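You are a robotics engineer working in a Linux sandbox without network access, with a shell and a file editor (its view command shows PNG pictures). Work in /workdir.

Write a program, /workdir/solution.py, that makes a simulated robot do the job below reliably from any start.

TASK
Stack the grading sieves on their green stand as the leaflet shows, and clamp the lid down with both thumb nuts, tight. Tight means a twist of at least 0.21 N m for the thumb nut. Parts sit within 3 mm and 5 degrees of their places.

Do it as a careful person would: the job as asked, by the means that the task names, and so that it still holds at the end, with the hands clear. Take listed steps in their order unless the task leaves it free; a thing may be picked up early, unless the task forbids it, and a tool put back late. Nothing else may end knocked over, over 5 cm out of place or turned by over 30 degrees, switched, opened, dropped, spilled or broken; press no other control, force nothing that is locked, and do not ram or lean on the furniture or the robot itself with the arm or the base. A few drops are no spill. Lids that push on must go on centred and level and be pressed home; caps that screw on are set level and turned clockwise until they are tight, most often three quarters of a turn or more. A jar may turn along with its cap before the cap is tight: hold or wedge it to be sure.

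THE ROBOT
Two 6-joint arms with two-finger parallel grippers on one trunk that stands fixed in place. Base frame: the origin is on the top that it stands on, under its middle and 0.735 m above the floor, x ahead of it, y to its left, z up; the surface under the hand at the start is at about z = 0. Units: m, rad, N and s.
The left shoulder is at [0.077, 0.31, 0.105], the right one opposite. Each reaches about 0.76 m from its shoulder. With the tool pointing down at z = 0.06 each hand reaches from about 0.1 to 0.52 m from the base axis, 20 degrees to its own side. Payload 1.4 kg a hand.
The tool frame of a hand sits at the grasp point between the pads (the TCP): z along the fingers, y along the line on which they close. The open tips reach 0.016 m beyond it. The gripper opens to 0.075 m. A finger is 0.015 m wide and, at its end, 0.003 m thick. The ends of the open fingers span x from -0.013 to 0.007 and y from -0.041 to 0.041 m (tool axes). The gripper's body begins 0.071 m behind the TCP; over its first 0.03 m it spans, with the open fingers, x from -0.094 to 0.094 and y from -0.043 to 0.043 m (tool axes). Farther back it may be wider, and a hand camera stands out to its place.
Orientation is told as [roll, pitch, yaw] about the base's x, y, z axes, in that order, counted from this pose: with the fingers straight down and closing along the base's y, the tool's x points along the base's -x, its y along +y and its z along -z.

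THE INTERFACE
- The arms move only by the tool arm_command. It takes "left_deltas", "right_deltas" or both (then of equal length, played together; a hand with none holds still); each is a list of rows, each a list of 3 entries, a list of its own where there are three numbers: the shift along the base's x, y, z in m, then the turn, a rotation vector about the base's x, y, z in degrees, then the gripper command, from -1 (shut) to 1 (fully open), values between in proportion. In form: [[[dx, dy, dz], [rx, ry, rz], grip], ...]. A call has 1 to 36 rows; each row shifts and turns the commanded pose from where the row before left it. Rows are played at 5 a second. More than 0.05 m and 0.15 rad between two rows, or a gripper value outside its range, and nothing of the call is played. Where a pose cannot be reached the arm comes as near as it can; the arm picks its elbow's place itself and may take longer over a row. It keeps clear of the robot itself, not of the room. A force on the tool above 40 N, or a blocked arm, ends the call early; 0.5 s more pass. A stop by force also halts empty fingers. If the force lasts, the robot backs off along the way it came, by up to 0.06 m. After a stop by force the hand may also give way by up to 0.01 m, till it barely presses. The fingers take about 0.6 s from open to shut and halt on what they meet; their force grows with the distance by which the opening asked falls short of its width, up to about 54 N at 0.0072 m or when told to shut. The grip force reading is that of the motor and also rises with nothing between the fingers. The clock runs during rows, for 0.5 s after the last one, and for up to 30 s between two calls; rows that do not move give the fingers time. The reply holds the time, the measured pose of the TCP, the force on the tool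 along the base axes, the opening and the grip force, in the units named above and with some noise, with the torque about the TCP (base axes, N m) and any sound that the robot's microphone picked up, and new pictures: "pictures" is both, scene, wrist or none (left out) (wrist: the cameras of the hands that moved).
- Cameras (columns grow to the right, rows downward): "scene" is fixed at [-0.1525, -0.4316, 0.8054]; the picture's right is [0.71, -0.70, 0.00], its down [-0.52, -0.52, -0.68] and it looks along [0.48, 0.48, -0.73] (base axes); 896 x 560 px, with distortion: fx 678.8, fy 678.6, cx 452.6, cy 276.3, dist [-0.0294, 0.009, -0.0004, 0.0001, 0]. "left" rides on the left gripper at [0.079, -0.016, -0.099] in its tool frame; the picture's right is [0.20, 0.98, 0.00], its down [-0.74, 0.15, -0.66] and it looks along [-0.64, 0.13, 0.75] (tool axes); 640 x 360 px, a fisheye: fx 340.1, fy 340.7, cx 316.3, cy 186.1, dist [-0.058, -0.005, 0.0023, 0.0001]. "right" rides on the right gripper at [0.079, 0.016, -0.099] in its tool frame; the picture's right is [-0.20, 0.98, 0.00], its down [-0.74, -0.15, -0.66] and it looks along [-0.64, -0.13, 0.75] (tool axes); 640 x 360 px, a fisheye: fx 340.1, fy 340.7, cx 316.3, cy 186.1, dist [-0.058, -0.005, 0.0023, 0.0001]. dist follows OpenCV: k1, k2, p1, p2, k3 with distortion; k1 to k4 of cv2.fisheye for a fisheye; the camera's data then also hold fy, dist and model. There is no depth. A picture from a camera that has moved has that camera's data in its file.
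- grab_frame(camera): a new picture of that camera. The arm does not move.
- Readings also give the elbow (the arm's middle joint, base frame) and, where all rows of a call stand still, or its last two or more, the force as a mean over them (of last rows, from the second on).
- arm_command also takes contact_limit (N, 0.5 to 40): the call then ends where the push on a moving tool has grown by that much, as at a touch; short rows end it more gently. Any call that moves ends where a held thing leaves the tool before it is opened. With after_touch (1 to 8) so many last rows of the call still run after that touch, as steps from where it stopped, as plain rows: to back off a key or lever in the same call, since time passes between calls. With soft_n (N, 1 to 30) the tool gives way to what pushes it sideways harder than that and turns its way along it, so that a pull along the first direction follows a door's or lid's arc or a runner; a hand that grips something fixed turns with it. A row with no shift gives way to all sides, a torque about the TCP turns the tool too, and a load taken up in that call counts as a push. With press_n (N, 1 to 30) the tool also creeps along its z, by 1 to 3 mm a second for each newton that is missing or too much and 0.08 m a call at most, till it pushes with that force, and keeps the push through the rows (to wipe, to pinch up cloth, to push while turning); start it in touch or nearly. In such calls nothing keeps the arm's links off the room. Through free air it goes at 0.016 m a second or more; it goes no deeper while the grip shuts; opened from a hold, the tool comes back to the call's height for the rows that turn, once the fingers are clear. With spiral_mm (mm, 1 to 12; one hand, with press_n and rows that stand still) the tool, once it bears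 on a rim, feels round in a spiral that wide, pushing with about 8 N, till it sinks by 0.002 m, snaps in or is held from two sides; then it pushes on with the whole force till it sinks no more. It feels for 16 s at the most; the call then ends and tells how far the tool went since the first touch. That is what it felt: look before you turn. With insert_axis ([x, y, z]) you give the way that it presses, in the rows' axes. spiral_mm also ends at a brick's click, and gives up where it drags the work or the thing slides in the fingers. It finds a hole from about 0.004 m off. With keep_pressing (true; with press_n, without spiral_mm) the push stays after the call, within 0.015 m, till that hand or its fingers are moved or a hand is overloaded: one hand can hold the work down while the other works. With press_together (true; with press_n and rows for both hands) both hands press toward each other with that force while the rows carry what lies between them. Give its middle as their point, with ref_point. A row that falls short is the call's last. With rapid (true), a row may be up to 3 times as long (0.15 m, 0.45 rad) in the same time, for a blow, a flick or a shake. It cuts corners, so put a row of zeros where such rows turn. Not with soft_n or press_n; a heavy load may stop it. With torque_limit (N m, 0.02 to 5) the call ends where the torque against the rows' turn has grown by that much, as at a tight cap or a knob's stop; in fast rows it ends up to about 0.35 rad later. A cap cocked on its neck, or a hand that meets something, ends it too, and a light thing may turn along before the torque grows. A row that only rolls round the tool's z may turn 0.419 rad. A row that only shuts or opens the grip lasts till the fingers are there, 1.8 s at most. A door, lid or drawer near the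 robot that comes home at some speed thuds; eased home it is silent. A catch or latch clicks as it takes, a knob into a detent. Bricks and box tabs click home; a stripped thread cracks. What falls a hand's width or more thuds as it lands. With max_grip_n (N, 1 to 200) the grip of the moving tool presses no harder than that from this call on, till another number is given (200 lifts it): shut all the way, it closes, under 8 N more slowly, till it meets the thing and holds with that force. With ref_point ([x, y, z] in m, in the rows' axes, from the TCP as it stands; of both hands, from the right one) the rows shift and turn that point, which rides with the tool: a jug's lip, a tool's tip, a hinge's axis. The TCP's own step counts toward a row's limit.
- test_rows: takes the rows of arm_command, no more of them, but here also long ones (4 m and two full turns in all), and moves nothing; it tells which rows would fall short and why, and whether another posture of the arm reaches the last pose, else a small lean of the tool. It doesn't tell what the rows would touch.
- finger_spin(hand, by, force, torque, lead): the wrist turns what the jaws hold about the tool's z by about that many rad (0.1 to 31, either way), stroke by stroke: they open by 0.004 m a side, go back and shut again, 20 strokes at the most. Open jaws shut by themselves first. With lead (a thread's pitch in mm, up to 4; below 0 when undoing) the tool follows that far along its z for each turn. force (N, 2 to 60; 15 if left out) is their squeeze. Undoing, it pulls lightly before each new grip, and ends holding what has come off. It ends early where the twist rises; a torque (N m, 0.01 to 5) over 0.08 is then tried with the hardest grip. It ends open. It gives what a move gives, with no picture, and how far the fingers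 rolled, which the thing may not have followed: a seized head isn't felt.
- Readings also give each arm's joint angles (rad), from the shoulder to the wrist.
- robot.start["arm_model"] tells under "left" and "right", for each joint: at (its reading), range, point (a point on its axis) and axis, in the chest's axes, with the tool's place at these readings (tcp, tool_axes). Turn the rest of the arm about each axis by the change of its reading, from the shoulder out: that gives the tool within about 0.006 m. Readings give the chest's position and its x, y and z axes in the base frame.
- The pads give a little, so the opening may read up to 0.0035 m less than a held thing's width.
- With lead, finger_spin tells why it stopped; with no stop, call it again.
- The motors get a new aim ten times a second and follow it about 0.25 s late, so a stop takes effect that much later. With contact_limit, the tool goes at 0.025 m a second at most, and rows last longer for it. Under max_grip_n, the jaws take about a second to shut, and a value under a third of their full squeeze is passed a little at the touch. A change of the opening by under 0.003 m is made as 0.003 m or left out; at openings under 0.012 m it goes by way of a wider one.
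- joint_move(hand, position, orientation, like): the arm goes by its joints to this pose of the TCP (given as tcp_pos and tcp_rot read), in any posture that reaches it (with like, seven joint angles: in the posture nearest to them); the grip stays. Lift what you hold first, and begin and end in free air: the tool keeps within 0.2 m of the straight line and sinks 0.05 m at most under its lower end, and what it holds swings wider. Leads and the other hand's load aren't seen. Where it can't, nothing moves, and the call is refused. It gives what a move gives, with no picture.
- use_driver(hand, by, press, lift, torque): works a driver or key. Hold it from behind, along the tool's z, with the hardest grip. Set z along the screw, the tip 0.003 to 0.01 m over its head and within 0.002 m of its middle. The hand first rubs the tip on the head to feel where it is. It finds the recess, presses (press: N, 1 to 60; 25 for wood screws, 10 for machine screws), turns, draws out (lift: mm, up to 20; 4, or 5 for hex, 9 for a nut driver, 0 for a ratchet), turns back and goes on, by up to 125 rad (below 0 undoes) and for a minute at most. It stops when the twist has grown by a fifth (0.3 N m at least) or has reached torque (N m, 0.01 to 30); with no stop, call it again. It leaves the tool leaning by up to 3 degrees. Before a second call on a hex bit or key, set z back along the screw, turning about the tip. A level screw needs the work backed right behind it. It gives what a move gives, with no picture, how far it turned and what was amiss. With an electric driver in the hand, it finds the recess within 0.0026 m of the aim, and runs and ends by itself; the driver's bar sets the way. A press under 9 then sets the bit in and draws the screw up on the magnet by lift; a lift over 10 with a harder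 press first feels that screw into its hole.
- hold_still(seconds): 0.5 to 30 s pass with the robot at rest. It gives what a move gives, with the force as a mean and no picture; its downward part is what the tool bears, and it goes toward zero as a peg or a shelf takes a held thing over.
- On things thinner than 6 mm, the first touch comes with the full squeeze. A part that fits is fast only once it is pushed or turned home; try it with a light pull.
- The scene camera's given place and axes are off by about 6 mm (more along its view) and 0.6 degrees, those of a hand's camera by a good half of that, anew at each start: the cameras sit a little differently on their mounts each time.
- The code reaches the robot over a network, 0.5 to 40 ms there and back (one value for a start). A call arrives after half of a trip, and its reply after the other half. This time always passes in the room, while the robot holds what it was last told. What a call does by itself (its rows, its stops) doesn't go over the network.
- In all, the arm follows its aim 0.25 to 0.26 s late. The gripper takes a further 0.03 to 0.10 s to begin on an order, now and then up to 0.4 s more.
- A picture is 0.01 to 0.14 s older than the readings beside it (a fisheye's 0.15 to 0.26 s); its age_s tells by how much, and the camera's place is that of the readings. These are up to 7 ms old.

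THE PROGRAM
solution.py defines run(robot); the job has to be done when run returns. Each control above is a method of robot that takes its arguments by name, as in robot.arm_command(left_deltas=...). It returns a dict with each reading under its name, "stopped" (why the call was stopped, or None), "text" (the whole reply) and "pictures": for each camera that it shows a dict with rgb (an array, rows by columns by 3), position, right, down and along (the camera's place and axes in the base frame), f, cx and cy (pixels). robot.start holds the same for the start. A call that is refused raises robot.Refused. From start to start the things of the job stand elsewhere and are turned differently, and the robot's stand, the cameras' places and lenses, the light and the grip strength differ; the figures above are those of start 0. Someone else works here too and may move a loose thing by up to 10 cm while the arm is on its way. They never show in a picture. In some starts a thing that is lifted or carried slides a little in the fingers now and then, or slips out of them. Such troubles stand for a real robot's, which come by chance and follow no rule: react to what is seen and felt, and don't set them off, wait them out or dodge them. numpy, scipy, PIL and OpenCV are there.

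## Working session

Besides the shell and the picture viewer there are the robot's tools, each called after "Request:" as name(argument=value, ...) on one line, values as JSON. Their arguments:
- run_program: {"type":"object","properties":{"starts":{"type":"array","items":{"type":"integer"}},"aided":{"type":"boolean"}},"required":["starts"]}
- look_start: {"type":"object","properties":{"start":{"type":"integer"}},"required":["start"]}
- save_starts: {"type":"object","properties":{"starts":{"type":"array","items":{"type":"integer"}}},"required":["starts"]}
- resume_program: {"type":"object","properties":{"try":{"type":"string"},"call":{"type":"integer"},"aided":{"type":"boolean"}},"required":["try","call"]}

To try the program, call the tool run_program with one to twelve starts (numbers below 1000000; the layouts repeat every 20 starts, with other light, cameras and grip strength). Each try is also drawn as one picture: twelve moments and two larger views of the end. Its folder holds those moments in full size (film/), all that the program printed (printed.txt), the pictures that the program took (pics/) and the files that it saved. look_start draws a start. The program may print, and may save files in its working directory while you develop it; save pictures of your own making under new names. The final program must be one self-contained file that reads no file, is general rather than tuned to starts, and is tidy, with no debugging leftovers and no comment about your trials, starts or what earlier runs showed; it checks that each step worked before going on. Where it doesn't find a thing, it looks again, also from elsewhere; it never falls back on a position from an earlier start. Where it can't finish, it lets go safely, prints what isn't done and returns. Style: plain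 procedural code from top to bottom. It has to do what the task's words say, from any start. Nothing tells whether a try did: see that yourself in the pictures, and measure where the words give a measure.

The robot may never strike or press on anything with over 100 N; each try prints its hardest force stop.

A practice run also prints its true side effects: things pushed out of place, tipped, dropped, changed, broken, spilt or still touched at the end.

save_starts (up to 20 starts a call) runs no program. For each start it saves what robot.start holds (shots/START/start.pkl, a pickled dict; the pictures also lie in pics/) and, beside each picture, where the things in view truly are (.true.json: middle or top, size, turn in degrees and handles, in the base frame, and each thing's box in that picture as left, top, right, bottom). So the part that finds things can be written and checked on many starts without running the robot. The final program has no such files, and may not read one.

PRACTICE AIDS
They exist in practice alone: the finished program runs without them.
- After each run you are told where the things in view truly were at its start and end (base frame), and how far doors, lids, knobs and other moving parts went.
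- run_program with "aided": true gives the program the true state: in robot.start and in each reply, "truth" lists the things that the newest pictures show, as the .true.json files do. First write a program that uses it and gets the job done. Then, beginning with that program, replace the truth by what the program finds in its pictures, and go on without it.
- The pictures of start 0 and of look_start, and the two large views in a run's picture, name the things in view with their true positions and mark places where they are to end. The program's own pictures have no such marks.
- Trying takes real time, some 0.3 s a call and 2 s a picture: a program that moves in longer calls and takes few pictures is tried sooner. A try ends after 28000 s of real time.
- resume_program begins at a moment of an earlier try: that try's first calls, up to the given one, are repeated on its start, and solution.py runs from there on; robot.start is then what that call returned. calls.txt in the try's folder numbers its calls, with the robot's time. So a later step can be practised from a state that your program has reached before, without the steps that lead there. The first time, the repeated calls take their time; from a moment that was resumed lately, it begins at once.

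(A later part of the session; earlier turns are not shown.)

```bash
cd /workdir/dev && wc -l p*.py && cat p6_task.py
```

```text
   232 p1_head.py
   389 p2_old.py
   434 p2_vision.py
   280 p3_motion.py
   248 p4_survey.py
    80 p5_old.py
   180 p5_plan.py
   498 p6_task.py
  2341 total


# ---------------------------------------------------------------- looking for things

def scene_picture():
    return call("grab_frame", camera="scene")["pictures"]["scene"]


def look_at(point, distance):
    """Brings a wrist camera to a view of the point. Returns the hand and the view, or None if there is no such view."""
    plan = plan_view(point, distance)
    if plan["rating"] < 0:
        return None
    park(other_hand(plan["hand"]))
    travel(plan["hand"], plan["pose"], 0.075)
    return {**look(plan["hand"]), "hand": plan["hand"]}


def learn_the_place(start):
    """Finds the stand, the leaflet and what else the first picture shows, and parks the arms."""
    for hand in SIDE:
        state["mount"][hand] = find_mount(hand, camera(start["pictures"][hand]))
        rise(hand)
    picture = start["pictures"]["scene"]
    for turn in (0.0, 0.6, -0.6, None):
        if (find_fixture(camera(picture)) and find_leaflet(scene_view(picture))) or turn is None:
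            break
        for hand in SIDE:
            aside = parking_joints(hand) + [turn * SIDE[hand], 0, 0, 0, 0, 0]
            play(hand, joint_path(hand, [joints_for(hand, state["aim"][hand]), aside]))
        picture = scene_picture()
    if "stand" not in world:
        raise Mishap("the stand is not to be seen")
    survey(scene_view(picture))


def find(name):
    """Looks for a thing, from one place after another, until its pose is known."""
    if name in world["things"]:
        return
    survey(scene_view(scene_picture()))
    board = world["board"]
    hint = state["hints"].get(name, board[0])
    points = [board[0] + board[1] @ [x, y, 0] for x, y in product((-0.08, 0.13), (-0.4, -0.2, 0.0, 0.2, 0.4))]
    points += [board[0] + board[1] @ [x, y, 0] for x, y in ((0, -0.6), (0, 0.55), (-0.2, -0.1), (0.3, 0.35), (0.3, -0.45))]
    likely = [hint] if name in state["hints"] else [board[0] + board[1] @ [-0.02, y, 0] for y in (-0.29, 0.29)]
    for point in likely + sorted(points, key=lambda p: np.linalg.norm(p - hint)):
        if name in world["things"]:
            return
        view = look_at(at_height(point, 0.02), 0.3)
        if view:
            survey(view)
    if name not in world["things"]:
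        state["trust"] = dict.fromkeys(state["trust"], 0)
        for nut in set(NUTS) - set(world["rods"].values()):
            world["things"].pop(nut, None)
        raise Mishap(f"the {name} is nowhere to be seen")


def forget(name, where):
    state["hints"][name] = at_height(where, 0)
    world["things"].pop(name, None)


def locate(hand, name, shift):
    """Takes a new look at a lying thing that is about that far from where it was believed to be."""
    old = world["things"][name]
    level = old[0][2] < 0.012 and tilt_of(old[1]) < 5 and abs(box_gap(old[0][None], world["board"], BOARD_HALF, 1)[0]) > 0.02
    height, tilt = (0.0007, 0.02) if level else (0.003, 0.1)
    view = look(hand, {name: [shift, shift, height, tilt, tilt, 12 * shift * (name == "lid")]})
    pose = view["poses"][name]
    mistaken = name in ORDER and band_name(view, pose) not in (name, None)
    if name in NUTS and shift > 0.004:
        mistaken = fit_nut(view, name, middle_of(pose))[2][1][:, 2] @ pose[1][:, 2] < 0.9
    if mistaken or not view["located"] or agreement(view, [name])[1] < 0.55:
        forget(name, old[0])
        survey(view)
        raise Mishap(f"the {name} is not where it was")
    world["things"][name] = pose
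    return pose


def study_nut(name):
    """Finds out from close by how a nut lies."""
    middle = middle_of(world["things"][name])
    view = look_at(middle, 0.19)
    if view:
        for nut in NUTS:
            if nut in world["things"] and np.linalg.norm(middle_of(world["things"][nut]) - middle) < 0.05:
                forget(nut, middle)
        find_nuts(view)
        if name not in world["things"] or np.linalg.norm(middle_of(world["things"][name]) - middle) > 0.05:
            raise Mishap(f"the {name} is not where it was")


# ---------------------------------------------------------------- taking, carrying and placing

def gripping(hand, name):
    return WIDTH[name][0] <= opening(hand) <= WIDTH[name][1]


def held_pose(hand):
    return compose(true_pose(hand), state["held"][hand][1])


def check_hold(hand):
    """Makes sure that the hand still holds its load, and sees how that sits in the fingers."""
    name = state["held"][hand][0]
    for shift, turn in ((0.002, 0.04), (0.007, 0.2)) if gripping(hand, name) else ():
        view = look(hand, {name: [shift] * 3 + [turn, turn, turn * (name == "lid")]})
        if agreement(view, [name])[1] > 0.55:
            state["held"][hand] = name, compose(invert(view["tool"]), view["poses"][name])
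            return
    raise Mishap(f"the {name} has slipped")


def leaning_like(tool, planned):
    """The tool's pose, turned about its closing line back to the lean for which the room was checked."""
    closing = tool[1][:, 1]
    return tool[0], rot(closing * (difference(planned, tool)[3:] @ closing)) @ tool[1]


def pick(name, plan):
    hand, grip = plan["hand"], plan["grip"]
    planned = compose(world["things"][name], grip)
    park(other_hand(hand))
    travel(hand, shifted(planned, UP * 0.06), OPEN[name])
    above = shifted(leaning_like(compose(locate(hand, name, 0.006), grip), planned), UP * 0.025)
    slide(hand, above)
    settle(hand, above, 0.0015)
    tool = leaning_like(compose(locate(hand, name, 0.002), grip), planned)
    slide(hand, tool, 0.008)
    if settle(hand, tool) > 0.003:
        forget(name, tool[0])
        slide(hand, shifted(tool, UP * 0.012))
        slide(hand, shifted(tool, UP * 0.06))
        raise Mishap(f"the hand met something on its way to the {name}")
    play(hand, [0])
    if not gripping(hand, name):
        forget(name, tool[0])
        raise Mishap(f"the fingers missed the {name}")
    state["held"][hand] = name, compose(invert(true_pose(hand)), world["things"].pop(name))
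    slide(hand, shifted(tool, UP * 0.06))
    check_hold(hand)


def tool_for(hand, target, axes, height=0.0):
    """The tool's pose, with about these axes, that holds the load so high above the target."""
    name, held = state["held"][hand]
    R = turn_onto(axes @ held[1][:, 2], target[1][:, 2]) @ axes
    if name == "lid":
        R = rz(np.radians((yaw_of(target[1]) - yaw_of(R @ held[1]) + 90) % 180 - 90)) @ R
    return target[0] + UP * height - R @ held[0], R


def steer(hand, target, axes, drop, gain):
    """Lowers the aim by that much and corrects the load's place over the target. Returns its height and its miss."""
    p, R = state["aim"][hand]
    miss = at_height(target[0] - held_pose(hand)[0], 0)
    turn = difference(tool_for(hand, target, axes), true_pose(hand))[3:]
    play(hand, [(p + gain * miss - UP * drop, rot(0.5 * gain * turn) @ R)], rest=1)
    offset = held_pose(hand)[0] - target[0]
    return offset[2], np.hypot(offset[0], offset[1])


def sag_of(hand):
    """How far the hand hangs below its aim."""
    return state["aim"][hand][0][2] - read_pose(hand)[0][2]


def lower(hand, target, axes, entry):
    """Lowers the load until it presses on something; it is free till `entry` above the target. Returns the free sag."""
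    height, miss = held_pose(hand)[0][2] - target[0][2], 1
    for _ in range(12):
        if height < entry + 0.003 and miss < 0.0005:
            break
        height, miss = steer(hand, target, axes, np.clip(height - entry - 0.0018, 0, 0.003), 0.7)
    sag = sag_of(hand)
    for _ in range(int(height / 0.003) + 7):
        part_way_in = 0.002 < steer(hand, target, axes, 0.003, 0.3)[0] < entry - 0.001
        if sag - sag_of(hand) > (0.009 if part_way_in else 0.0055):
            break
    return sag


def rim_height(name):
    """How deep a round part or the lid sinks into what is under it."""
    return SEAT_TOP - SEAT_FLOOR if name == "pan" else SIEVE_HEIGHT - SIEVE_PITCH


def seated(name, pose, target):
    miss = pose[0] - target[0]
    highest = 0.0022 if name in NUTS else rim_height(name) - 0.0025 - RIM_RADIUS * np.radians(tilt_of(pose[1]))
    return np.hypot(miss[0], miss[1]) < 0.0065 and -0.005 < miss[2] < highest and tilt_of(pose[1]) < 4


def insert(hand, target, axes, entry):
    """Lowers the load into its place, whose rim is `entry` higher. Returns the free sag.

    The camera tells distances less well than directions. Where the load stays on the rim, the height that it seems
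    to have shows how far that estimate is off, and the next try is shifted accordingly.
    """
    name, offsets, slants = state["held"][hand][0], list(product(np.arange(-5, 6) * 0.0011, (0, 0.0011, -0.0011))), []
    for _ in range(9):
        expected = np.clip(0.8 * np.median(slants), -0.0045, 0.0045) if slants else 0
        offsets.sort(key=lambda offset: np.hypot(offset[0] - expected, 1.9 * offset[1]))
        slide(hand, tool_for(hand, target, axes, entry + 0.012), 0.008)
        settle(hand, tool_for(hand, target, axes, entry + 0.012), 0.0015, 2)
        check_hold(hand)
        sight = target[0] + entry * UP - compose(tool_for(hand, target, axes, entry), state["mount"][hand])[0]
        ahead = unit(at_height(sight, 0))
        note("offset", np.round(np.array(offsets[0]) * 1e3, 1), round(expected * 1e3, 1))
        sag = lower(hand, shifted(target, np.array([ahead, np.cross(UP, ahead)]).T @ offsets.pop(0)), axes, entry)
        check_hold(hand)
        if seated(name, held_pose(hand), target):
            return sag
        slants.append((held_pose(hand)[0][2] - target[0][2] - entry) * (sight @ ahead) / sight[2])
    raise Mishap(f"the {name} does not go into its place")


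def let_go(hand, gap, sag):
    """Takes the push off and opens the fingers."""
    name, pose = state["held"][hand][0], held_pose(hand)
    play(hand, [shifted(state["aim"][hand], UP * (sag - sag_of(hand))), None, gap])
    state["held"][hand], world["things"][name] = None, pose


def withdraw(hand, height=0.04):
    """Lifts the hand out of where it is, if the arm can."""
    goal = shifted(true_pose(hand), UP * height)
    if goal[0][2] < 0.3 and arm_room(hand, as_read(hand, goal)) > -0.1:
        slide(hand, goal)


def put_down(hand, pose=None):
    """Lays the load on a free spot of the board."""
    name, held = state["held"][hand]
    pose = pose or plan_put_down(hand, name, invert(held), free_spots(name)[:20]).get("pose")
    if not pose:
        raise Mishap(f"there is no room to put the {name} down")
    axes = pose[1] @ held[1].T
    travel(hand, tool_for(hand, pose, axes, 0.06))
    check_hold(hand)
    slide(hand, tool_for(hand, pose, axes, 0.015))
    let_go(hand, OPEN[name], lower(hand, pose, axes, 0.003))
    withdraw(hand, 0.06)


def fetch(name):
    """Takes a thing with a grip in which it can be brought to its place. Returns the plan."""
    for _ in range(5):
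        find(name)
        if name in NUTS:
            study_nut(name)
        plan = plan_for(name, world["things"][name])
        note("plan", name, plan)
        if plan["rating"] > FEASIBLE:
            pick(name, plan)
            return plan
        plan = plan_relay(name, world["things"][name])
        note("relay", name, plan)
        if plan["rating"] < 0:
            forget(name, world["things"][name][0])
            break
        pick(name, plan)
        put_down(plan["hand"], plan["pose"])
    raise Mishap(f"no hand can take the {name} as it lies")


def stack(name):
    """Sets a round part or the lid on the stack."""
    plan, seat = fetch(name), next_seat()
    hand, axes = plan["hand"], plan["axes"]
    way = way_in(tool_for(hand, seat, axes))
    travel(hand, way[3 if name == "lid" else 4])
    check_hold(hand)
    slide(hand, tool_for(hand, seat, axes, 0.034))
    check_hold(hand)
    entry = ROD_TOP - BAR_LOW - seat[0][2] if name == "lid" else rim_height(name)
    let_go(hand, 0.045 if name == "lid" else 0.02, insert(hand, seat, axes, entry))
    withdraw(hand, 0.035)
    pose = locate(hand, name, 0.002)
    if not seated(name, pose, seat):
        raise Mishap(f"the {name} sits askew")
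    world["things"][name] = at_height(pose[0], seat[0][2]), turn_onto(pose[1][:, 2], UP) @ pose[1]
    world["stack"].append(name)


# ---------------------------------------------------------------- the nuts

def start_nut(name):
    """Sets a nut on a free rod and gives it its first turn."""
    plan = fetch(name)
    hand, axes, k = plan["hand"], plan["axes"], plan["rod"]
    target = on_rod(k, THREAD_START)
    travel(hand, tool_for(hand, target, axes, 0.03))
    check_hold(hand)
    sag = insert(hand, target, axes, ROD_TOP - THREAD_START)
    lead = difference(state["aim"][hand], as_read(hand, tool_for(hand, target, axes)))[2]
    turns = np.radians(np.linspace(0, plan["last"] - yaw_of(-axes), 14)[1:])
    play(hand, [shifted(as_read(hand, tool_for(hand, target, rz(turn) @ axes)), UP * lead) for turn in turns])
    let_go(hand, OPEN[name], sag)
    world["things"][name] = target
    nut_height(hand, name)
    world["rods"][k] = name


def nut_height(hand, name):
    """Looks how far down its rod a nut is."""
    old = world["things"][name]
    view = look(hand, {name: [0.001, 0.001, 0.002, 0, 0, 0]})
    pose = view["poses"][name]
    on_thread = np.linalg.norm((pose[0] - old[0])[:2]) < 0.003 and pose[0][2] < THREAD_START + 0.002
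    if agreement(view, [name])[1] < 0.42 or not on_thread:
        forget(name, old[0])
        world["rods"] = {k: other for k, other in world["rods"].items() if other != name}
        raise Mishap(f"the {name} is not on its rod")
    world["things"][name] = at_height(old[0], pose[0][2]), old[1]
    return pose[0][2]


def round_nut(name, yaw):
    return compose(world["things"][name], grip_on(name, yaw, NUT_LEAN))


def swing(work, a, b, press=0.0):
    """Rows that turn the tool about a nut's axis from one yaw to another."""
    yaws = a + (b - a) * eased(int(abs(a - b) / 16) + 1)
    return [shifted(as_read(work["hand"], round_nut(work["nut"], yaw)), work["lead"] - UP * press) for yaw in yaws]


def twist(hand):
    return state["reading"][hand + "_wrist_torque"][2]


def reach_nut(k):
    """Brings the open fingers round the nut on rod k, ready for a stroke.

    Returns what the strokes need: hand, nut, first and last yaw, the aim's lead, and the twist read in an empty stroke.
    """
    name = world["rods"][k]
    ranges = {hand: stroke_range(hand, k) for hand in SIDE}
    hand = max(SIDE, key=lambda hand: ranges[hand][0] - ranges[hand][1] + 30 * (hand == "left"))
    first, last, entry = ranges[hand]
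    if first - last < 25:
        raise Mishap(f"no hand can turn the {name}")
    work = {"hand": hand, "nut": name, "first": first, "last": last, "lead": np.zeros(3)}
    work.update(state["sweeps"].get((hand, k), {}))
    park(other_hand(hand))
    if np.linalg.norm(true_pose(hand)[0] - round_nut(name, entry)[0]) > 0.02:
        travel(hand, shifted(round_nut(name, entry), UP * 0.033), OPEN[name])
        nut_height(hand, name)
        slide(hand, shifted(round_nut(name, entry), UP * 0.004), 0.008)
    play(hand, [OPEN[name]] + swing(work, yaw_of(-true_pose(hand)[1]), first, -0.004), rapid=True)
    if "idle" not in work:
        yaws, leads, twists = np.linspace(first, last, 4), [], []
        for before, yaw in zip(np.r_[first, yaws], yaws):
            play(hand, swing(work, before, yaw, -0.003), rest=3, rapid=True)
            twists.append(twist(hand))
            leads.append(state["aim"][hand][0] - read_pose(hand)[0])
            nut_height(hand, name)
        state["sweeps"][hand, k] = {"lead": UP * np.mean(leads, 0), "idle": np.mean(twists[1:])}
        work.update(state["sweeps"][hand, k])
        note("sweep", np.round(np.array(leads) * 1e3, 1).tolist(), twists)
        play(hand, swing(work, last, first), rest=1, rapid=True)
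    return work


def run_down(k, room):
    """Spins the nut on rod k down, with a light grip, until it is only that far above the lid's bar."""
    goal, height, stalls = world["things"]["lid"][0][2] + BAR_TOP + room, world["things"][world["rods"][k]][0][2], 0
    if height < goal + 0.0006:
        return
    work = reach_nut(k)
    hand, name, first, last = work["hand"], work["nut"], work["first"], work["last"]
    per_stroke = PITCH * (first - last) / 360
    while height > goal + per_stroke:
        strokes = min(int((height - goal) / per_stroke), 4)
        for _ in range(strokes):
            forth = swing(work, first, last, 0.006 * (height > THREAD_START - 0.001))
            play(hand, [2 * NUT_RADIUS - 0.003] + forth + [None, OPEN[name] - 0.004] + swing(work, last, first), rapid=True)
        before, height = height, nut_height(hand, name)
        note("run", name, strokes, round(height * 1e3, 2), "lag", np.round((true_pose(hand)[0] - round_nut(name, first)[0]) * 1e3, 1))
        if height > before - 0.3 * strokes * per_stroke:
            stalls += 1
            if height < goal + 0.0015:
                break
            if stalls > 2:
                raise Mishap(f"the {name} does not run down")


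def screwed_home(twists):
    """Whether twists, read every few degrees, show a nut that is home: it takes the full twist or the pads slip on it."""
    return sum(value >= FULL_TWIST for value in twists) >= 2 or sum(value >= FIRM_TWIST for value in twists) >= 12


def tighten(k):
    """Turns the nut on rod k until it is home. Returns the degrees that the hand turned before the nut was firm."""
    work = reach_nut(k)
    hand, name, first, last = work["hand"], work["nut"], work["first"], work["last"]
    slack, twists = 0, [0]
    for _ in range(12):
        play(hand, swing(work, first, first) + [None, 0])
        yaw = first
        while yaw > last + 4 and not screwed_home(twists):
            step = min(5 if max(twists[-2:]) > 0.2 else 12, yaw - last)
            try:
                play(hand, swing(work, yaw, yaw - step), rest=3)
            except Mishap as mishap:
                if max(twists) < FIRM_TWIST or "left the tool" not in str(mishap):
                    raise
                break  # the pads have slipped off a firm nut and take a new grip
            yaw -= step
            slack += step * (max(twists) < FIRM_TWIST)
            twists.append(twist(hand) - work["idle"])
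        note("tighten", name, np.round(twists, 2), opening(hand))
        play(hand, [OPEN[name]])
        if screwed_home(twists):
            withdraw(hand, 0.03)
            print(f"The {name} took a twist of {sorted(twists)[-2]:.2f} N m.")
            return slack
        play(hand, swing(work, yaw, first), rapid=True)
    raise Mishap(f"the {name} does not get tight")


def clamp():
    """Puts both nuts on, runs them down and tightens them in turn till neither gives; one alone would tip the lid."""
    for name, room in zip(NUTS + NUTS[:1], (0.002, 0.0005, 0.0002)):
        if name not in world["rods"].values():
            start_nut(name)
        run_down(next(k for k, other in world["rods"].items() if other == name), room)
    slacks = []
    for k in list(world["rods"]) * 4:
        slacks.append(tighten(k))
        if len(slacks) >= 4 and max(slacks[-2:]) <= 40:
            return
    raise Mishap("the nuts do not stay tight")


# ---------------------------------------------------------------- the job

def recover():
    """Frees the hands after a mishap."""
    for hand in SIDE:
        if state["held"][hand] and not gripping(hand, state["held"][hand][0]):
            forget(state["held"][hand][0], held_pose(hand)[0])
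            state["held"][hand] = None
        if not state["held"][hand] and opening(hand) < 0.04:
            play(hand, [opening(hand) + 0.018])
        if clearance(hand, [true_pose(hand)], opening(hand), state["held"][hand])[0] < 0.012:
            withdraw(hand)
        if state["held"][hand]:
            put_down(hand)


def keep_trying(step, *arguments):
    state["mishaps"] = 0
    while True:
        try:
            if state["mishaps"]:
                recover()
            return step(*arguments)
        except Mishap as mishap:
            state["mishaps"] += 1
            if state["mishaps"] > 12:
                raise
            print(f"Trying again: {mishap}.")


def give_up(mishap):
    """Lays down what the hands hold, takes them away, and tells what is left to do."""
    for step, *arguments in [(recover,)] + [(park, hand) for hand in SIDE]:
        try:
            step(*arguments)
        except Mishap as further:
            print(f"Could not clear the hands: {further}.")
    left = [f"stack the {name}" for name in ORDER + ("lid",) if name not in world["stack"]]
    print(f"Stopped because {mishap}. Not done: {', '.join(left + ['clamp the lid with both nuts'])}.")


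def run(robot):
    begin(robot)
    try:
        learn_the_place(robot.start)
    except Mishap as mishap:
        print(f"Nothing is done because {mishap}.")
        return
    try:
        for name in ORDER + ("lid",):
            keep_trying(find, name)
        for name in ORDER + ("lid",):
            keep_trying(stack, name)
        keep_trying(clamp)
        for hand in SIDE:
            keep_trying(park, hand)
        print("The grader is stacked and both nuts are tight.")
    except Mishap as mishap:
        give_up(mishap)
```

```bash
cd /workdir/dev && cat p4_survey.py
```

```text
# ---------------------------------------------------------------- finding things in a picture
# A view is a picture whose camera pose is known: {"cam", "eye", "mask"}.

CELL = 0.002
TABLE = np.dstack(np.mgrid[0.0:0.8:CELL, -0.7:0.8:CELL])
BAND_COLOURS = {"pan": (-0.15, 0.05), "fine": (-1.0, 0.4), "medium": (0.7, -0.08), "coarse": (0.6, -0.65)}


def from_above(view, z):
    """The picture's features as a map of the level at height z, and where that map is valid."""
    pixels = project(view["cam"], view["eye"], np.dstack([TABLE, np.full(TABLE.shape[:2], z)]))
    return sample(view["cam"]["features"], pixels), sample(view["mask"], pixels, 1) == 0


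def around(reach):
    """Offsets of the cells of a map filter, as complex numbers."""
    steps = np.arange(-int(reach / CELL), int(reach / CELL) + 1) * CELL
    return steps[:, None] + 1j * steps[None, :]


def mean_over(image, shape):
    return cv2.filter2D(image.astype(np.float32), -1, (shape / np.abs(shape).sum()).astype(np.float32))


def best_cells(score, least, count, apart):
    cells = np.argwhere((score > least) & (score == maximum_filter(score, int(2 * apart / CELL))))
    return sorted(map(tuple, cells), key=lambda cell: -score[cell])[:count]


def fixture_at(xy, yaw):
    stand = np.array([xy[0], xy[1], 0.0]), rz(yaw)
    return {"stand": stand, "board": shifted(stand, -STAND_AHEAD * stand[1][:, 0])}


def find_fixture(cam):
    """Finds the board with the green stand in a scene picture, and with it the camera's exact pose."""
    view = {"cam": cam, "eye": cam["pose"], "mask": lens_mask(cam)}
    features, valid = from_above(view, PLATE_TOP - 0.004)
    wooden = np.where(valid, features @ OFF_GREEN, 0)
    scores, yaws = [], np.radians(np.arange(-80, 91, 10))
    for yaw in yaws:
        local = around(0.14) * np.exp(-1j * yaw)
        beyond = np.array([s * part - half for part, half in zip((local.real, local.imag), PLATE_HALF) for s in (1, -1)])
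        margins = [mean_over(wooden, (np.abs(side - 0.016) < 0.01) & (side == beyond.max(0))) for side in beyond]
        scores.append(np.sort(margins, 0)[:2].mean(0) - mean_over(wooden, beyond.max(0) < -0.004))
    cov, fits = np.diag([0.005 ** 2] * 3 + [0.008 ** 2] * 3 + [0.008 ** 2] * 2 + [0.06 ** 2]), []

    def model(x):
        eye, poses = nudged(cam["pose"], x), fixture_at(x[6:8], x[8])
        edges = {**stand_edges(eye[0], poses["stand"]), "board": board_edges(eye[0], poses["board"])}
        return eye, edges, solids_of("stand", poses["stand"])

    for cell in best_cells(np.max(scores, 0), 0.1, 3, 0.06):
        mean = np.r_[np.zeros(6), TABLE[cell], yaws[np.argmax([score[cell] for score in scores])]]
        fits += [fit_edges(cam, model, mean, cov, view["mask"], spread=cov * scale) for scale in (1, 2)]
    fit = max(fits, key=lambda fit: agreement(fit, fit["seen"])[0], default=None)
    if not fit or agreement(fit, ["plate", "seat"])[1] < 0.55 or agreement(fit, ["board"])[1] < 0.3:
        return False
    world.update(fixture_at(fit["x"][6:8], fit["x"][8]))
    state["scene"] = nudged(cam["pose"], fit["x"])
    return True


def scene_view(picture):
    cam = camera(picture)
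    return {"cam": cam, "eye": state["scene"], "mask": lens_mask(cam)}


def fit_thing(view, name, pose, spreads):
    """Fits one thing to a view. Returns how well it agrees (0 to 1), the points in view, and its pose."""
    loose, others = np.flatnonzero(spreads), all_solids(but=name)

    def pose_at(x):
        return nudged_thing(name, pose, np.eye(6)[:, loose] @ x)

    def model(x):
        return view["eye"], edges_of(view["eye"][0], name, pose_at(x)), solids_of(name, pose_at(x)) + others

    fit = fit_edges(view["cam"], model, np.zeros(len(loose)), np.diag(np.square(spreads)[loose]), view["mask"])
    return fit["quality"], fit["seen"][name][0], pose_at(fit["x"])


def find_leaflet(view):
    """Notes the likeliest place of the leaflet, which stands behind the board. Returns whether it is clearly seen."""
    poses = [shifted(world["board"], world["board"][1] @ [BOARD_HALF[0] + 0.03, y, 0]) for y in np.arange(-0.33, 0.34, 0.03)]
    fits = [fit_thing(view, "leaflet", pose, [0.012, 0.015, 0, 0, 0, 0.03]) for pose in poses]
    quality, _, world["leaflet"] = max(fits, key=lambda fit: fit[0] * fit[1])
    return quality > 0.45


def ground_at(p):
    """The height of the surface under a point."""
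    if box_gap(at_height(p, 0)[None], world["stand"], PLATE_HALF, 1)[0] < 0:
        return PLATE_TOP
    return BOARD_TOP * (box_gap(at_height(p, 0)[None], world["board"], BOARD_HALF, 1)[0] < 0)


def vacant(p, radius):
    """Whether a thing of this radius could lie here beside those that are known."""
    beside = [np.linalg.norm((middle_of(pose) - p)[:2]) - (NUT_RADIUS + 0.004 if name in NUTS else RIM_RADIUS)
              for name, pose in world["things"].items() if name not in world["rods"].values()]
    return min(beside + [leaflet_gap(at_height(p, 0.005)[None])[0]]) > radius - 0.01


def wood_colour(view):
    on_board = np.c_[chance.uniform(-1, 1, (600, 2)) * BOARD_HALF, np.full(600, BOARD_TOP)]
    pixels = project(view["cam"], view["eye"], world["board"][0] + on_board @ world["board"][1].T)
    found = sample(view["cam"]["features"], pixels)[sample(view["mask"], pixels, 1) == 0]
    wooden = found[(found[:, 0] > 0.2) & (found[:, 1] > -0.4)]
    return np.median(wooden, 0) if len(wooden) > 20 else np.array([0.45, -0.15, 4.6])


def band_name(view, pose):
    """Which of the round parts this is, by the colour of its side; None if the view does not show that clearly."""
    arc = in_sight(view["eye"][0], pose, RIM_RADIUS)[0][0], 0.9
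    heights = np.linspace(BAND_LOW + 0.003, BAND_HIGH - 0.003, 5)
    pixels = project(view["cam"], view["eye"], [ring_edge(pose, z, RIM_RADIUS, 21, ANY, arc)[:, :3] for z in heights])
    visible = (sample(view["mask"], pixels, 1) == 0).all(0)
    if visible.sum() < 8 or np.linalg.norm(pixels[0] - pixels[-1], axis=1).mean() < 3.5:
        return None
    colours = (sample(view["cam"]["features"], pixels)[:, visible] - wood_colour(view))[..., :2].reshape(-1, 1, 2)
    nearest = np.linalg.norm(colours - [BAND_COLOURS[name] for name in ORDER], axis=2).argmin(1)
    votes = np.bincount(nearest, minlength=len(ORDER)) / len(colours)
    if votes[0] > 0.85:
        return "pan"
    return ORDER[1 + votes[1:].argmax()] if votes[1:].max() > 0.45 else None


def ring_places(view, height, radius):
    """Where a ring of this radius lies at this height above the board, the likeliest place first."""
    features, valid = from_above(view, BOARD_TOP + height)
    slope = np.gradient(features, axis=0) + 1j * np.gradient(features, axis=1)
    grain = (slope ** 2).sum(2)
    grain *= cv2.erode(valid.astype(np.uint8), np.ones((3, 3))) / (np.abs(grain) + 0.04 ** 2)
    offsets = around(radius + 0.01)
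    ring = np.exp(-0.5 * ((np.abs(offsets) - radius) / 0.002) ** 2) * unit(offsets[..., None])[..., 0] ** 2
    score = (mean_over(grain.real, ring.real) + mean_over(grain.imag, ring.imag)) * 2 / np.pi
    places = [TABLE[cell] for cell in best_cells(score, 0.15, 10, 0.02)]
    return [at_height(p, ground_at(p)) for p in places]


def register(name, pose, quality, points):
    """Notes a find, unless a surer one has its name or its place."""
    trust = quality * np.sqrt(points)
    rivals = [other for other, at in world["things"].items()
              if other == name or (other not in NUTS and np.linalg.norm((at[0] - pose[0]) * [1, 1, 3]) < 1.6 * RIM_RADIUS)]
    if all(other not in world["stack"] and state["trust"][other] < trust for other in rivals):
        for other in rivals:
            del world["things"][other]
        world["things"][name], state["trust"][name] = pose, trust


def find_sieves(view):
    for p in ring_places(view, SIEVE_HEIGHT - 0.001, RIM_RADIUS - 0.001) + [next_seat()[0]]:
        pose = fit_thing(view, "round part", (p, np.eye(3)), [0.003, 0.003, 0, 0, 0, 0])[2]
        name = band_name(view, pose)
        if name and name not in world["stack"]:
            quality, points, pose = fit_thing(view, name, pose, [0.002, 0.002, 0, 0, 0, 0])
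            if quality > 0.3: note("sieve", name, quality, points, pose)
            if quality > (0.6 if name == "pan" else 0.5) and points > 50:
                register(name, pose, quality, points)


def find_lid(view):
    places = sorted(ring_places(view, LID_DISC, DISC_RADIUS), key=lambda p: not vacant(p, RIM_RADIUS))[:3]
    places += [next_seat()[0]] * (len(world["stack"]) == len(ORDER))
    fits = [fit_thing(view, "lid", (p, rz(yaw)), [0.003, 0.003, 0, 0, 0, 0.15])
            for p in places for yaw in np.arange(0, 3.1, 0.35)]
    quality, points, pose = max((fit for fit in fits if fit[1] > 40), key=lambda fit: fit[0], default=(0, 0, None))
    note("lid", "lid", quality, points, pose)
    if quality > 0.62:
        register("lid", pose, quality, points)


def middle_of(nut):
    return nut[0] + nut[1][:, 2] * NUT_MIDDLE


def resting_nut(middle, R, ground):
    """The pose of a nut with these axes that touches the ground and has the middle of its head over that point."""
    rims = (0, HUB_RADIUS), (HUB_HEIGHT, NUT_RADIUS), (NUT_HEIGHT, NUT_RADIUS)
    lowest = min(height * R[2, 2] - radius * np.hypot(R[0, 2], R[1, 2]) for height, radius in rims)
    return at_height(middle - R[:, 2] * NUT_MIDDLE, ground - lowest), R


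def bore_darkness(view, nut):
    """How much darker than the face around it the picture is where this nut has its bore, from 0 to 1."""
    face = face_in_sight(view["eye"][0], nut)
    rings = [ring_edge(nut, face, radius, 16, ANY)[:, :3] for radius in (0.002, 0.0063)]
    inner, outer = (np.median(sample(view["cam"]["features"], project(view["cam"], view["eye"], P))[:, 2]) for P in rings)
    return np.clip((outer - inner) / 0.6, 0, 1)


def fit_nut(view, name, point):
    """Fits a nut seen toward that point in all ways that it can lie: on its hub or head, tipped over, or on its rim."""
    axes = [np.eye(3), rx(np.pi)] + [rz(k * np.pi / 5) @ ry(tilt) for tilt in (0.88, np.pi / 2) for k in range(10)]
    eye, fits = view["eye"][0], []

    def merit(fit):
        return (fit[0] + 0.15 * bore_darkness(view, fit[2]) + 0.04 * (tilt_of(fit[2][1]) < 15)) * np.sqrt(fit[1])

    for tried, spread in ((axes[::3], 0.006), (axes, 0.003)):
        for ground in (0, BOARD_TOP, PLATE_TOP):
            middle = eye + (point - eye) * (ground + NUT_MIDDLE - eye[2]) / (point[2] - eye[2])
            if any(ground_at(middle + 0.01 * rz(a)[0]) == ground for a in np.arange(4) * np.pi / 2):
                poses = [resting_nut(middle, R, ground) for R in tried]
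                fits += [fit_thing(view, name, pose, [spread, spread, 0.001, 0.12, 0.12, 0]) for pose in poses]
        fit = max(fits, key=merit, default=(0, 0, (point, np.eye(3))))
        if fit[0] < 0.3:
            break
        point = middle_of(fit[2])
    return fit


def find_nuts(view):
    """Nuts are small spots that are yellower than all around them."""
    features, valid = from_above(view, 0.02)
    features = features - wood_colour(view)
    yellow = np.clip(features[..., 0] + features[..., 1] - np.abs(features[..., 1]), -0.05, 0.6) * valid
    offsets = np.abs(around(0.05))
    score = mean_over(yellow, offsets < 0.012) - 2 * np.maximum(mean_over(yellow, np.abs(offsets - 0.04) < 0.01), 0)
    eye, spots = view["eye"][0], [at_height(TABLE[cell], 0.02) for cell in best_cells(score, 0.12, 40, 0.018)]
    spots = [p for p in spots if not hidden(eye, p[None], all_solids())[0] and vacant(p, NUT_RADIUS)][:5]

    def off_hint(name, point):
        return np.inf if name in world["things"] else np.linalg.norm(state["hints"].get(name, UP) - point)

    for point in sorted(spots, key=lambda p: min(off_hint(name, p) for name in NUTS) > 0.05):
        name = min(NUTS, key=lambda name: off_hint(name, point))
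        known = [middle_of(world["things"][nut]) for nut in NUTS if nut in world["things"]]
        in_line = any(np.linalg.norm(np.cross(p - eye, unit(point - eye))) < NUT_RADIUS for p in known)
        if name not in world["things"] and not in_line:
            quality, points, pose = fit_nut(view, name, point)
            note("nut", round(tilt_of(pose[1])), quality, points, pose)
            if quality > 0.55 and points > 20 and vacant(middle_of(pose), NUT_RADIUS):
                world["things"][name] = pose


def survey(view):
    """Adds the things that the view shows to those that are known. Nuts wait till the yellow sieve is told from them."""
    if any(name not in world["things"] for name in ORDER):
        find_sieves(view)
    if "lid" not in world["things"]:
        find_lid(view)
    if "medium" in world["things"] and any(name not in world["things"] for name in NUTS):
        find_nuts(view)
```

```bash
cd /workdir/dev && cat p1_head.py
```

```text
"""Stacks the herb grader (pan, fine, medium, coarse sieve, lid) and clamps it with both thumb nuts.

The motors' readings are some degrees and millimetres off the hands' true poses. Every wrist picture is therefore
fitted with a model of the work place, and what that reveals is used to correct the next moves.
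Units are m, rad, N and s unless a name or text says degrees. A pose is a pair (position, rotation matrix).
"""
from itertools import groupby, product

import cv2
import numpy as np
from scipy.linalg import block_diag
from scipy.ndimage import gaussian_filter1d, maximum_filter, maximum_filter1d
from scipy.spatial.transform import Rotation

UP = np.array([0.0, 0.0, 1.0])
DOWN_POSE = np.diag([-1.0, 1.0, -1.0])
SIDE = {"left": 1.0, "right": -1.0}
Q_LOW = np.array([-2.58, -1.536, 0.45, -1.536, -1.536, -2.059])
Q_HIGH = np.array([2.58, 2.059, 3.054, 1.536, 1.536, 2.059])

# Sizes of the parts; heights are above the table.
BOARD_HALF, BOARD_TOP, STAND_AHEAD = (0.15, 0.3995), 0.009, 0.04
PLATE_HALF, PLATE_LOW, PLATE_TOP, PLATE_ROUND = (0.0612, 0.0888), 0.012, 0.0262, 0.002
SEAT_INNER, SEAT_OUTER, SEAT_FLOOR, SEAT_TOP = 0.0474, 0.0539, 0.027, 0.033
ROD_OFFSET, ROD_RADIUS, THREAD_RADIUS, ROD_TOP = 0.0701, 0.0038, 0.0038, 0.1935
RIM_RADIUS, WALL_RADIUS, MOUTH_RADIUS, SIEVE_HEIGHT, SIEVE_PITCH = 0.0504, 0.049, 0.0471, 0.042, 0.034
SHOULDER, BAND_LOW, BAND_HIGH, BEAD_LOW, BEAD = 0.0077, 0.014, 0.0365, 0.0408, 0.0018
LID_DISC, BAR_LOW, BAR_TOP, KNOB_TOP, KNOB_ROUND = 0.0106, 0.0107, 0.0167, 0.0404, 0.002
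DISC_RADIUS, BAR_HALF, HOLE_RADIUS, KNOB_RADIUS = 0.0503, (0.0828, 0.0106), 0.0049, 0.0127
NUT_RADIUS, NUT_HEIGHT, HUB_RADIUS, HUB_HEIGHT, BORE_RADIUS = 0.0144, 0.0177, 0.0081, 0.0067, 0.0039
LEAFLET_HALF, LEAFLET_TOP, LEAFLET_LEAN = 0.211, 0.265, 0.15
WALLS = 0.38, 0.6  # from the board's middle to the wall behind it and to the one on its left
ORDER = ("pan", "fine", "medium", "coarse")
ROUND_PARTS = ORDER + ("round part",)
NUTS = ("first nut", "second nut")
FIRM_TWIST, FULL_TWIST = 0.34, 0.6  # N m; well above the 0.21 asked for, since the joints' friction blurs the reading
THREAD_START, PITCH, NUT_MIDDLE = 0.187, 0.00125, (HUB_HEIGHT + NUT_HEIGHT) / 2

state = {}
world = {}
chance = np.random.default_rng(0)


class Mishap(Exception):
    """Something that went wrong in a step."""


# ---------------------------------------------------------------- geometry and the arm

def unit(v):
    return v / (np.linalg.norm(v, axis=-1, keepdims=True) + 1e-12)


def rot(v):
    return cv2.Rodrigues(np.asarray(v, float).reshape(3, 1))[0]


def rotvec(R):
    return Rotation.from_matrix(R).as_rotvec()


def rx(a):
    c, s = np.cos(a), np.sin(a)
    return np.array([[1, 0, 0], [0, c, -s], [0, s, c]])


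def ry(a):
    c, s = np.cos(a), np.sin(a)
    return np.array([[c, 0, s], [0, 1, 0], [-s, 0, c]])


def rz(a):
    c, s = np.cos(a), np.sin(a)
    return np.array([[c, -s, 0], [s, c, 0], [0, 0, 1]])


def at_height(p, z):
    return np.array([p[0], p[1], z])


def compose(a, b):
    return a[0] + a[1] @ b[0], a[1] @ b[1]


def invert(a):
    return -a[1].T @ a[0], a[1].T


def shifted(pose, v):
    return pose[0] + v, pose[1]


def nudged(pose, x):
    """The pose shifted by x[:3] and turned about its own origin by x[3:6]."""
    return pose[0] + x[:3], rot(x[3:6]) @ pose[1]


def difference(a, b):
    """The nudge that takes pose b to pose a."""
    return np.r_[a[0] - b[0], rotvec(a[1] @ b[1].T)]


def tilt_of(R):
    """Degrees between a part's axis and the vertical."""
    return np.degrees(np.arccos(np.clip(R[2, 2], -1, 1)))


def yaw_of(R):
    return np.degrees(np.arctan2(R[1, 0], R[0, 0]))


def turn_onto(a, b):
    """The shortest rotation from one direction to another."""
    return rot(unit(np.cross(a, b)) * np.arccos(np.clip(a @ b, -1, 1)))


def tool_rot(yaw, lean=0.0, roll=0.0):
    """Tool axes for degrees of yaw, of lean about the closing line (fingertips ahead) and of roll to the side."""
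    return rz(np.radians(yaw)) @ ry(-np.radians(lean)) @ rx(np.radians(roll)) @ DOWN_POSE


def other_hand(hand):
    return "right" if hand == "left" else "left"


def arm_foot(hand):
    return np.array([0.06, 0.3 * SIDE[hand], 0.0])


def bearing(hand, p):
    """Degrees at which the point lies as seen from the arm's foot."""
    d = p[:2] - arm_foot(hand)[:2]
    return np.degrees(np.arctan2(d[1], d[0]))


def arm_chain(hand, q):
    """A point on each joint's axis, the axes, and the tool's pose."""
    R = rz(q[0])
    across = R[:, 1]
    shoulder = arm_foot(hand) + R @ [0.02, 0, 0.105]
    R = R @ ry(q[1])
    elbow = shoulder + R @ [0, 0, 0.264]
    R = R @ ry(q[2] - np.pi / 2)
    bend = elbow + R @ [0.245, 0, 0.06]
    R = R @ ry(q[3] - np.pi / 2)
    wrist = bend + R @ [0, 0, -0.074]
    R2 = R @ rx(q[4]) @ rz(q[5])
    points = np.array([arm_foot(hand), shoulder, elbow, bend, wrist, wrist])
    axes = np.array([UP, across, across, across, R[:, 0], R2[:, 2]])
    return points, axes, (wrist + R2 @ [-0.044, 0, -0.1663], R2 @ DOWN_POSE)


def tool_pose(hand, q):
    return arm_chain(hand, q)[2]


def joints_for(hand, pose):
    """Joint angles for the pose; they may lie outside the joints' ranges."""
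    p, R = pose
    wrist = p - R @ [0.044, 0, 0.1663] - arm_foot(hand)
    q0 = np.arctan2(wrist[1], wrist[0])
    M = rz(-q0) @ R @ DOWN_POSE
    pitch = np.arctan2(M[0, 2], M[2, 2])
    r = np.hypot(wrist[0], wrist[1]) + 0.074 * np.sin(pitch) - 0.02
    h = wrist[2] + 0.074 * np.cos(pitch) - 0.105
    upper, fore = 0.264, np.hypot(0.245, 0.06)
    c = (r * r + h * h - upper ** 2 - fore ** 2) / (2 * upper * fore)
    bend = np.arccos(np.clip(c, -1, 1))
    q1 = np.arctan2(r, h) - np.arctan2(fore * np.sin(bend), upper + fore * np.cos(bend))
    q2 = bend + np.arctan2(0.06, 0.245) - 2 * max(c - 1, 0)
    return np.array([q0, q1, q2, pitch + np.pi - q1 - q2, -np.arcsin(np.clip(M[1, 2], -1, 1)),
                     np.arctan2(M[1, 0], M[1, 1])])


def read_pose(hand):
    a = state["reading"][hand + "_tcp_rot"]
    return np.array(state["reading"][hand + "_tcp_pos"], float), rz(a[2]) @ ry(a[1]) @ rx(a[0]) @ DOWN_POSE


def opening(hand):
    return max(state["reading"][hand + "_opening"], 0.0)


# ---------------------------------------------------------------- how far a hand is off its readings

def error_basis(hand, pose):
    """Joint angles, and how errors in the joints, the tool and the base would show at this read pose."""
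    q = joints_for(hand, pose)
    points, axes, _ = arm_chain(hand, np.clip(q, Q_LOW, Q_HIGH))
    joints = np.vstack([np.cross(axes, pose[0] - points).T, axes.T])
    tool = np.kron(np.diag([0.004, 0.05]), pose[1])
    base = np.diag([0.008, 0.008, 0.003, 0.008, 0.008, 0.012])
    return q, joints, np.hstack([joints * 0.012, tool, base]), state["looks"]


def error_kernel(a, b):
    dq = a[0] - b[0]
    K = a[2] @ b[2].T + (a[1] * (0.012 ** 2 * np.exp(-0.5 * (dq / 0.7) ** 2))) @ b[1].T
    local = np.exp(-0.5 * (dq @ dq) / 0.4 ** 2) + 0.4 * np.exp(-abs(a[3] - b[3]) / 3.0)
    return K + np.diag([0.0012 ** 2] * 3 + [0.004 ** 2] * 3) * local


def note_error(hand, basis, L, y):
    """Adds what a picture told of the hand's error e, in the form y = L e + noise of size one."""
    seen = state["errors"][hand] = state["errors"][hand][-23:] + [(basis, L, y)]
    K = np.block([[La @ error_kernel(a, b) @ Lb.T for b, Lb, _ in seen] for a, La, _ in seen])
    inverse = np.linalg.inv(K + np.eye(len(K)))
    state["solved"][hand] = inverse, inverse @ np.concatenate([s[2] for s in seen])
    state["offset"][hand] = compose(invert(true_pose(hand)), read_pose(hand))


def hand_error(hand, pose):
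    """Mean and covariance of the nudge from this read pose to the true one (a Gaussian process)."""
    a = error_basis(hand, pose)
    if not state["errors"][hand]:
        return np.zeros(6), error_kernel(a, a)
    inverse, weights = state["solved"][hand]
    k = np.hstack([error_kernel(a, b) @ L.T for b, L, _ in state["errors"][hand]])
    return k @ weights, error_kernel(a, a) - k @ inverse @ k.T


def true_pose(hand):
    pose = read_pose(hand)
    return nudged(pose, hand_error(hand, pose)[0])


def as_read(hand, pose):
    """What the motors read when the tool truly has this pose."""
    guess = pose
    for _ in range(2):
        guess = nudged(pose, -hand_error(hand, guess)[0])
    return guess
```

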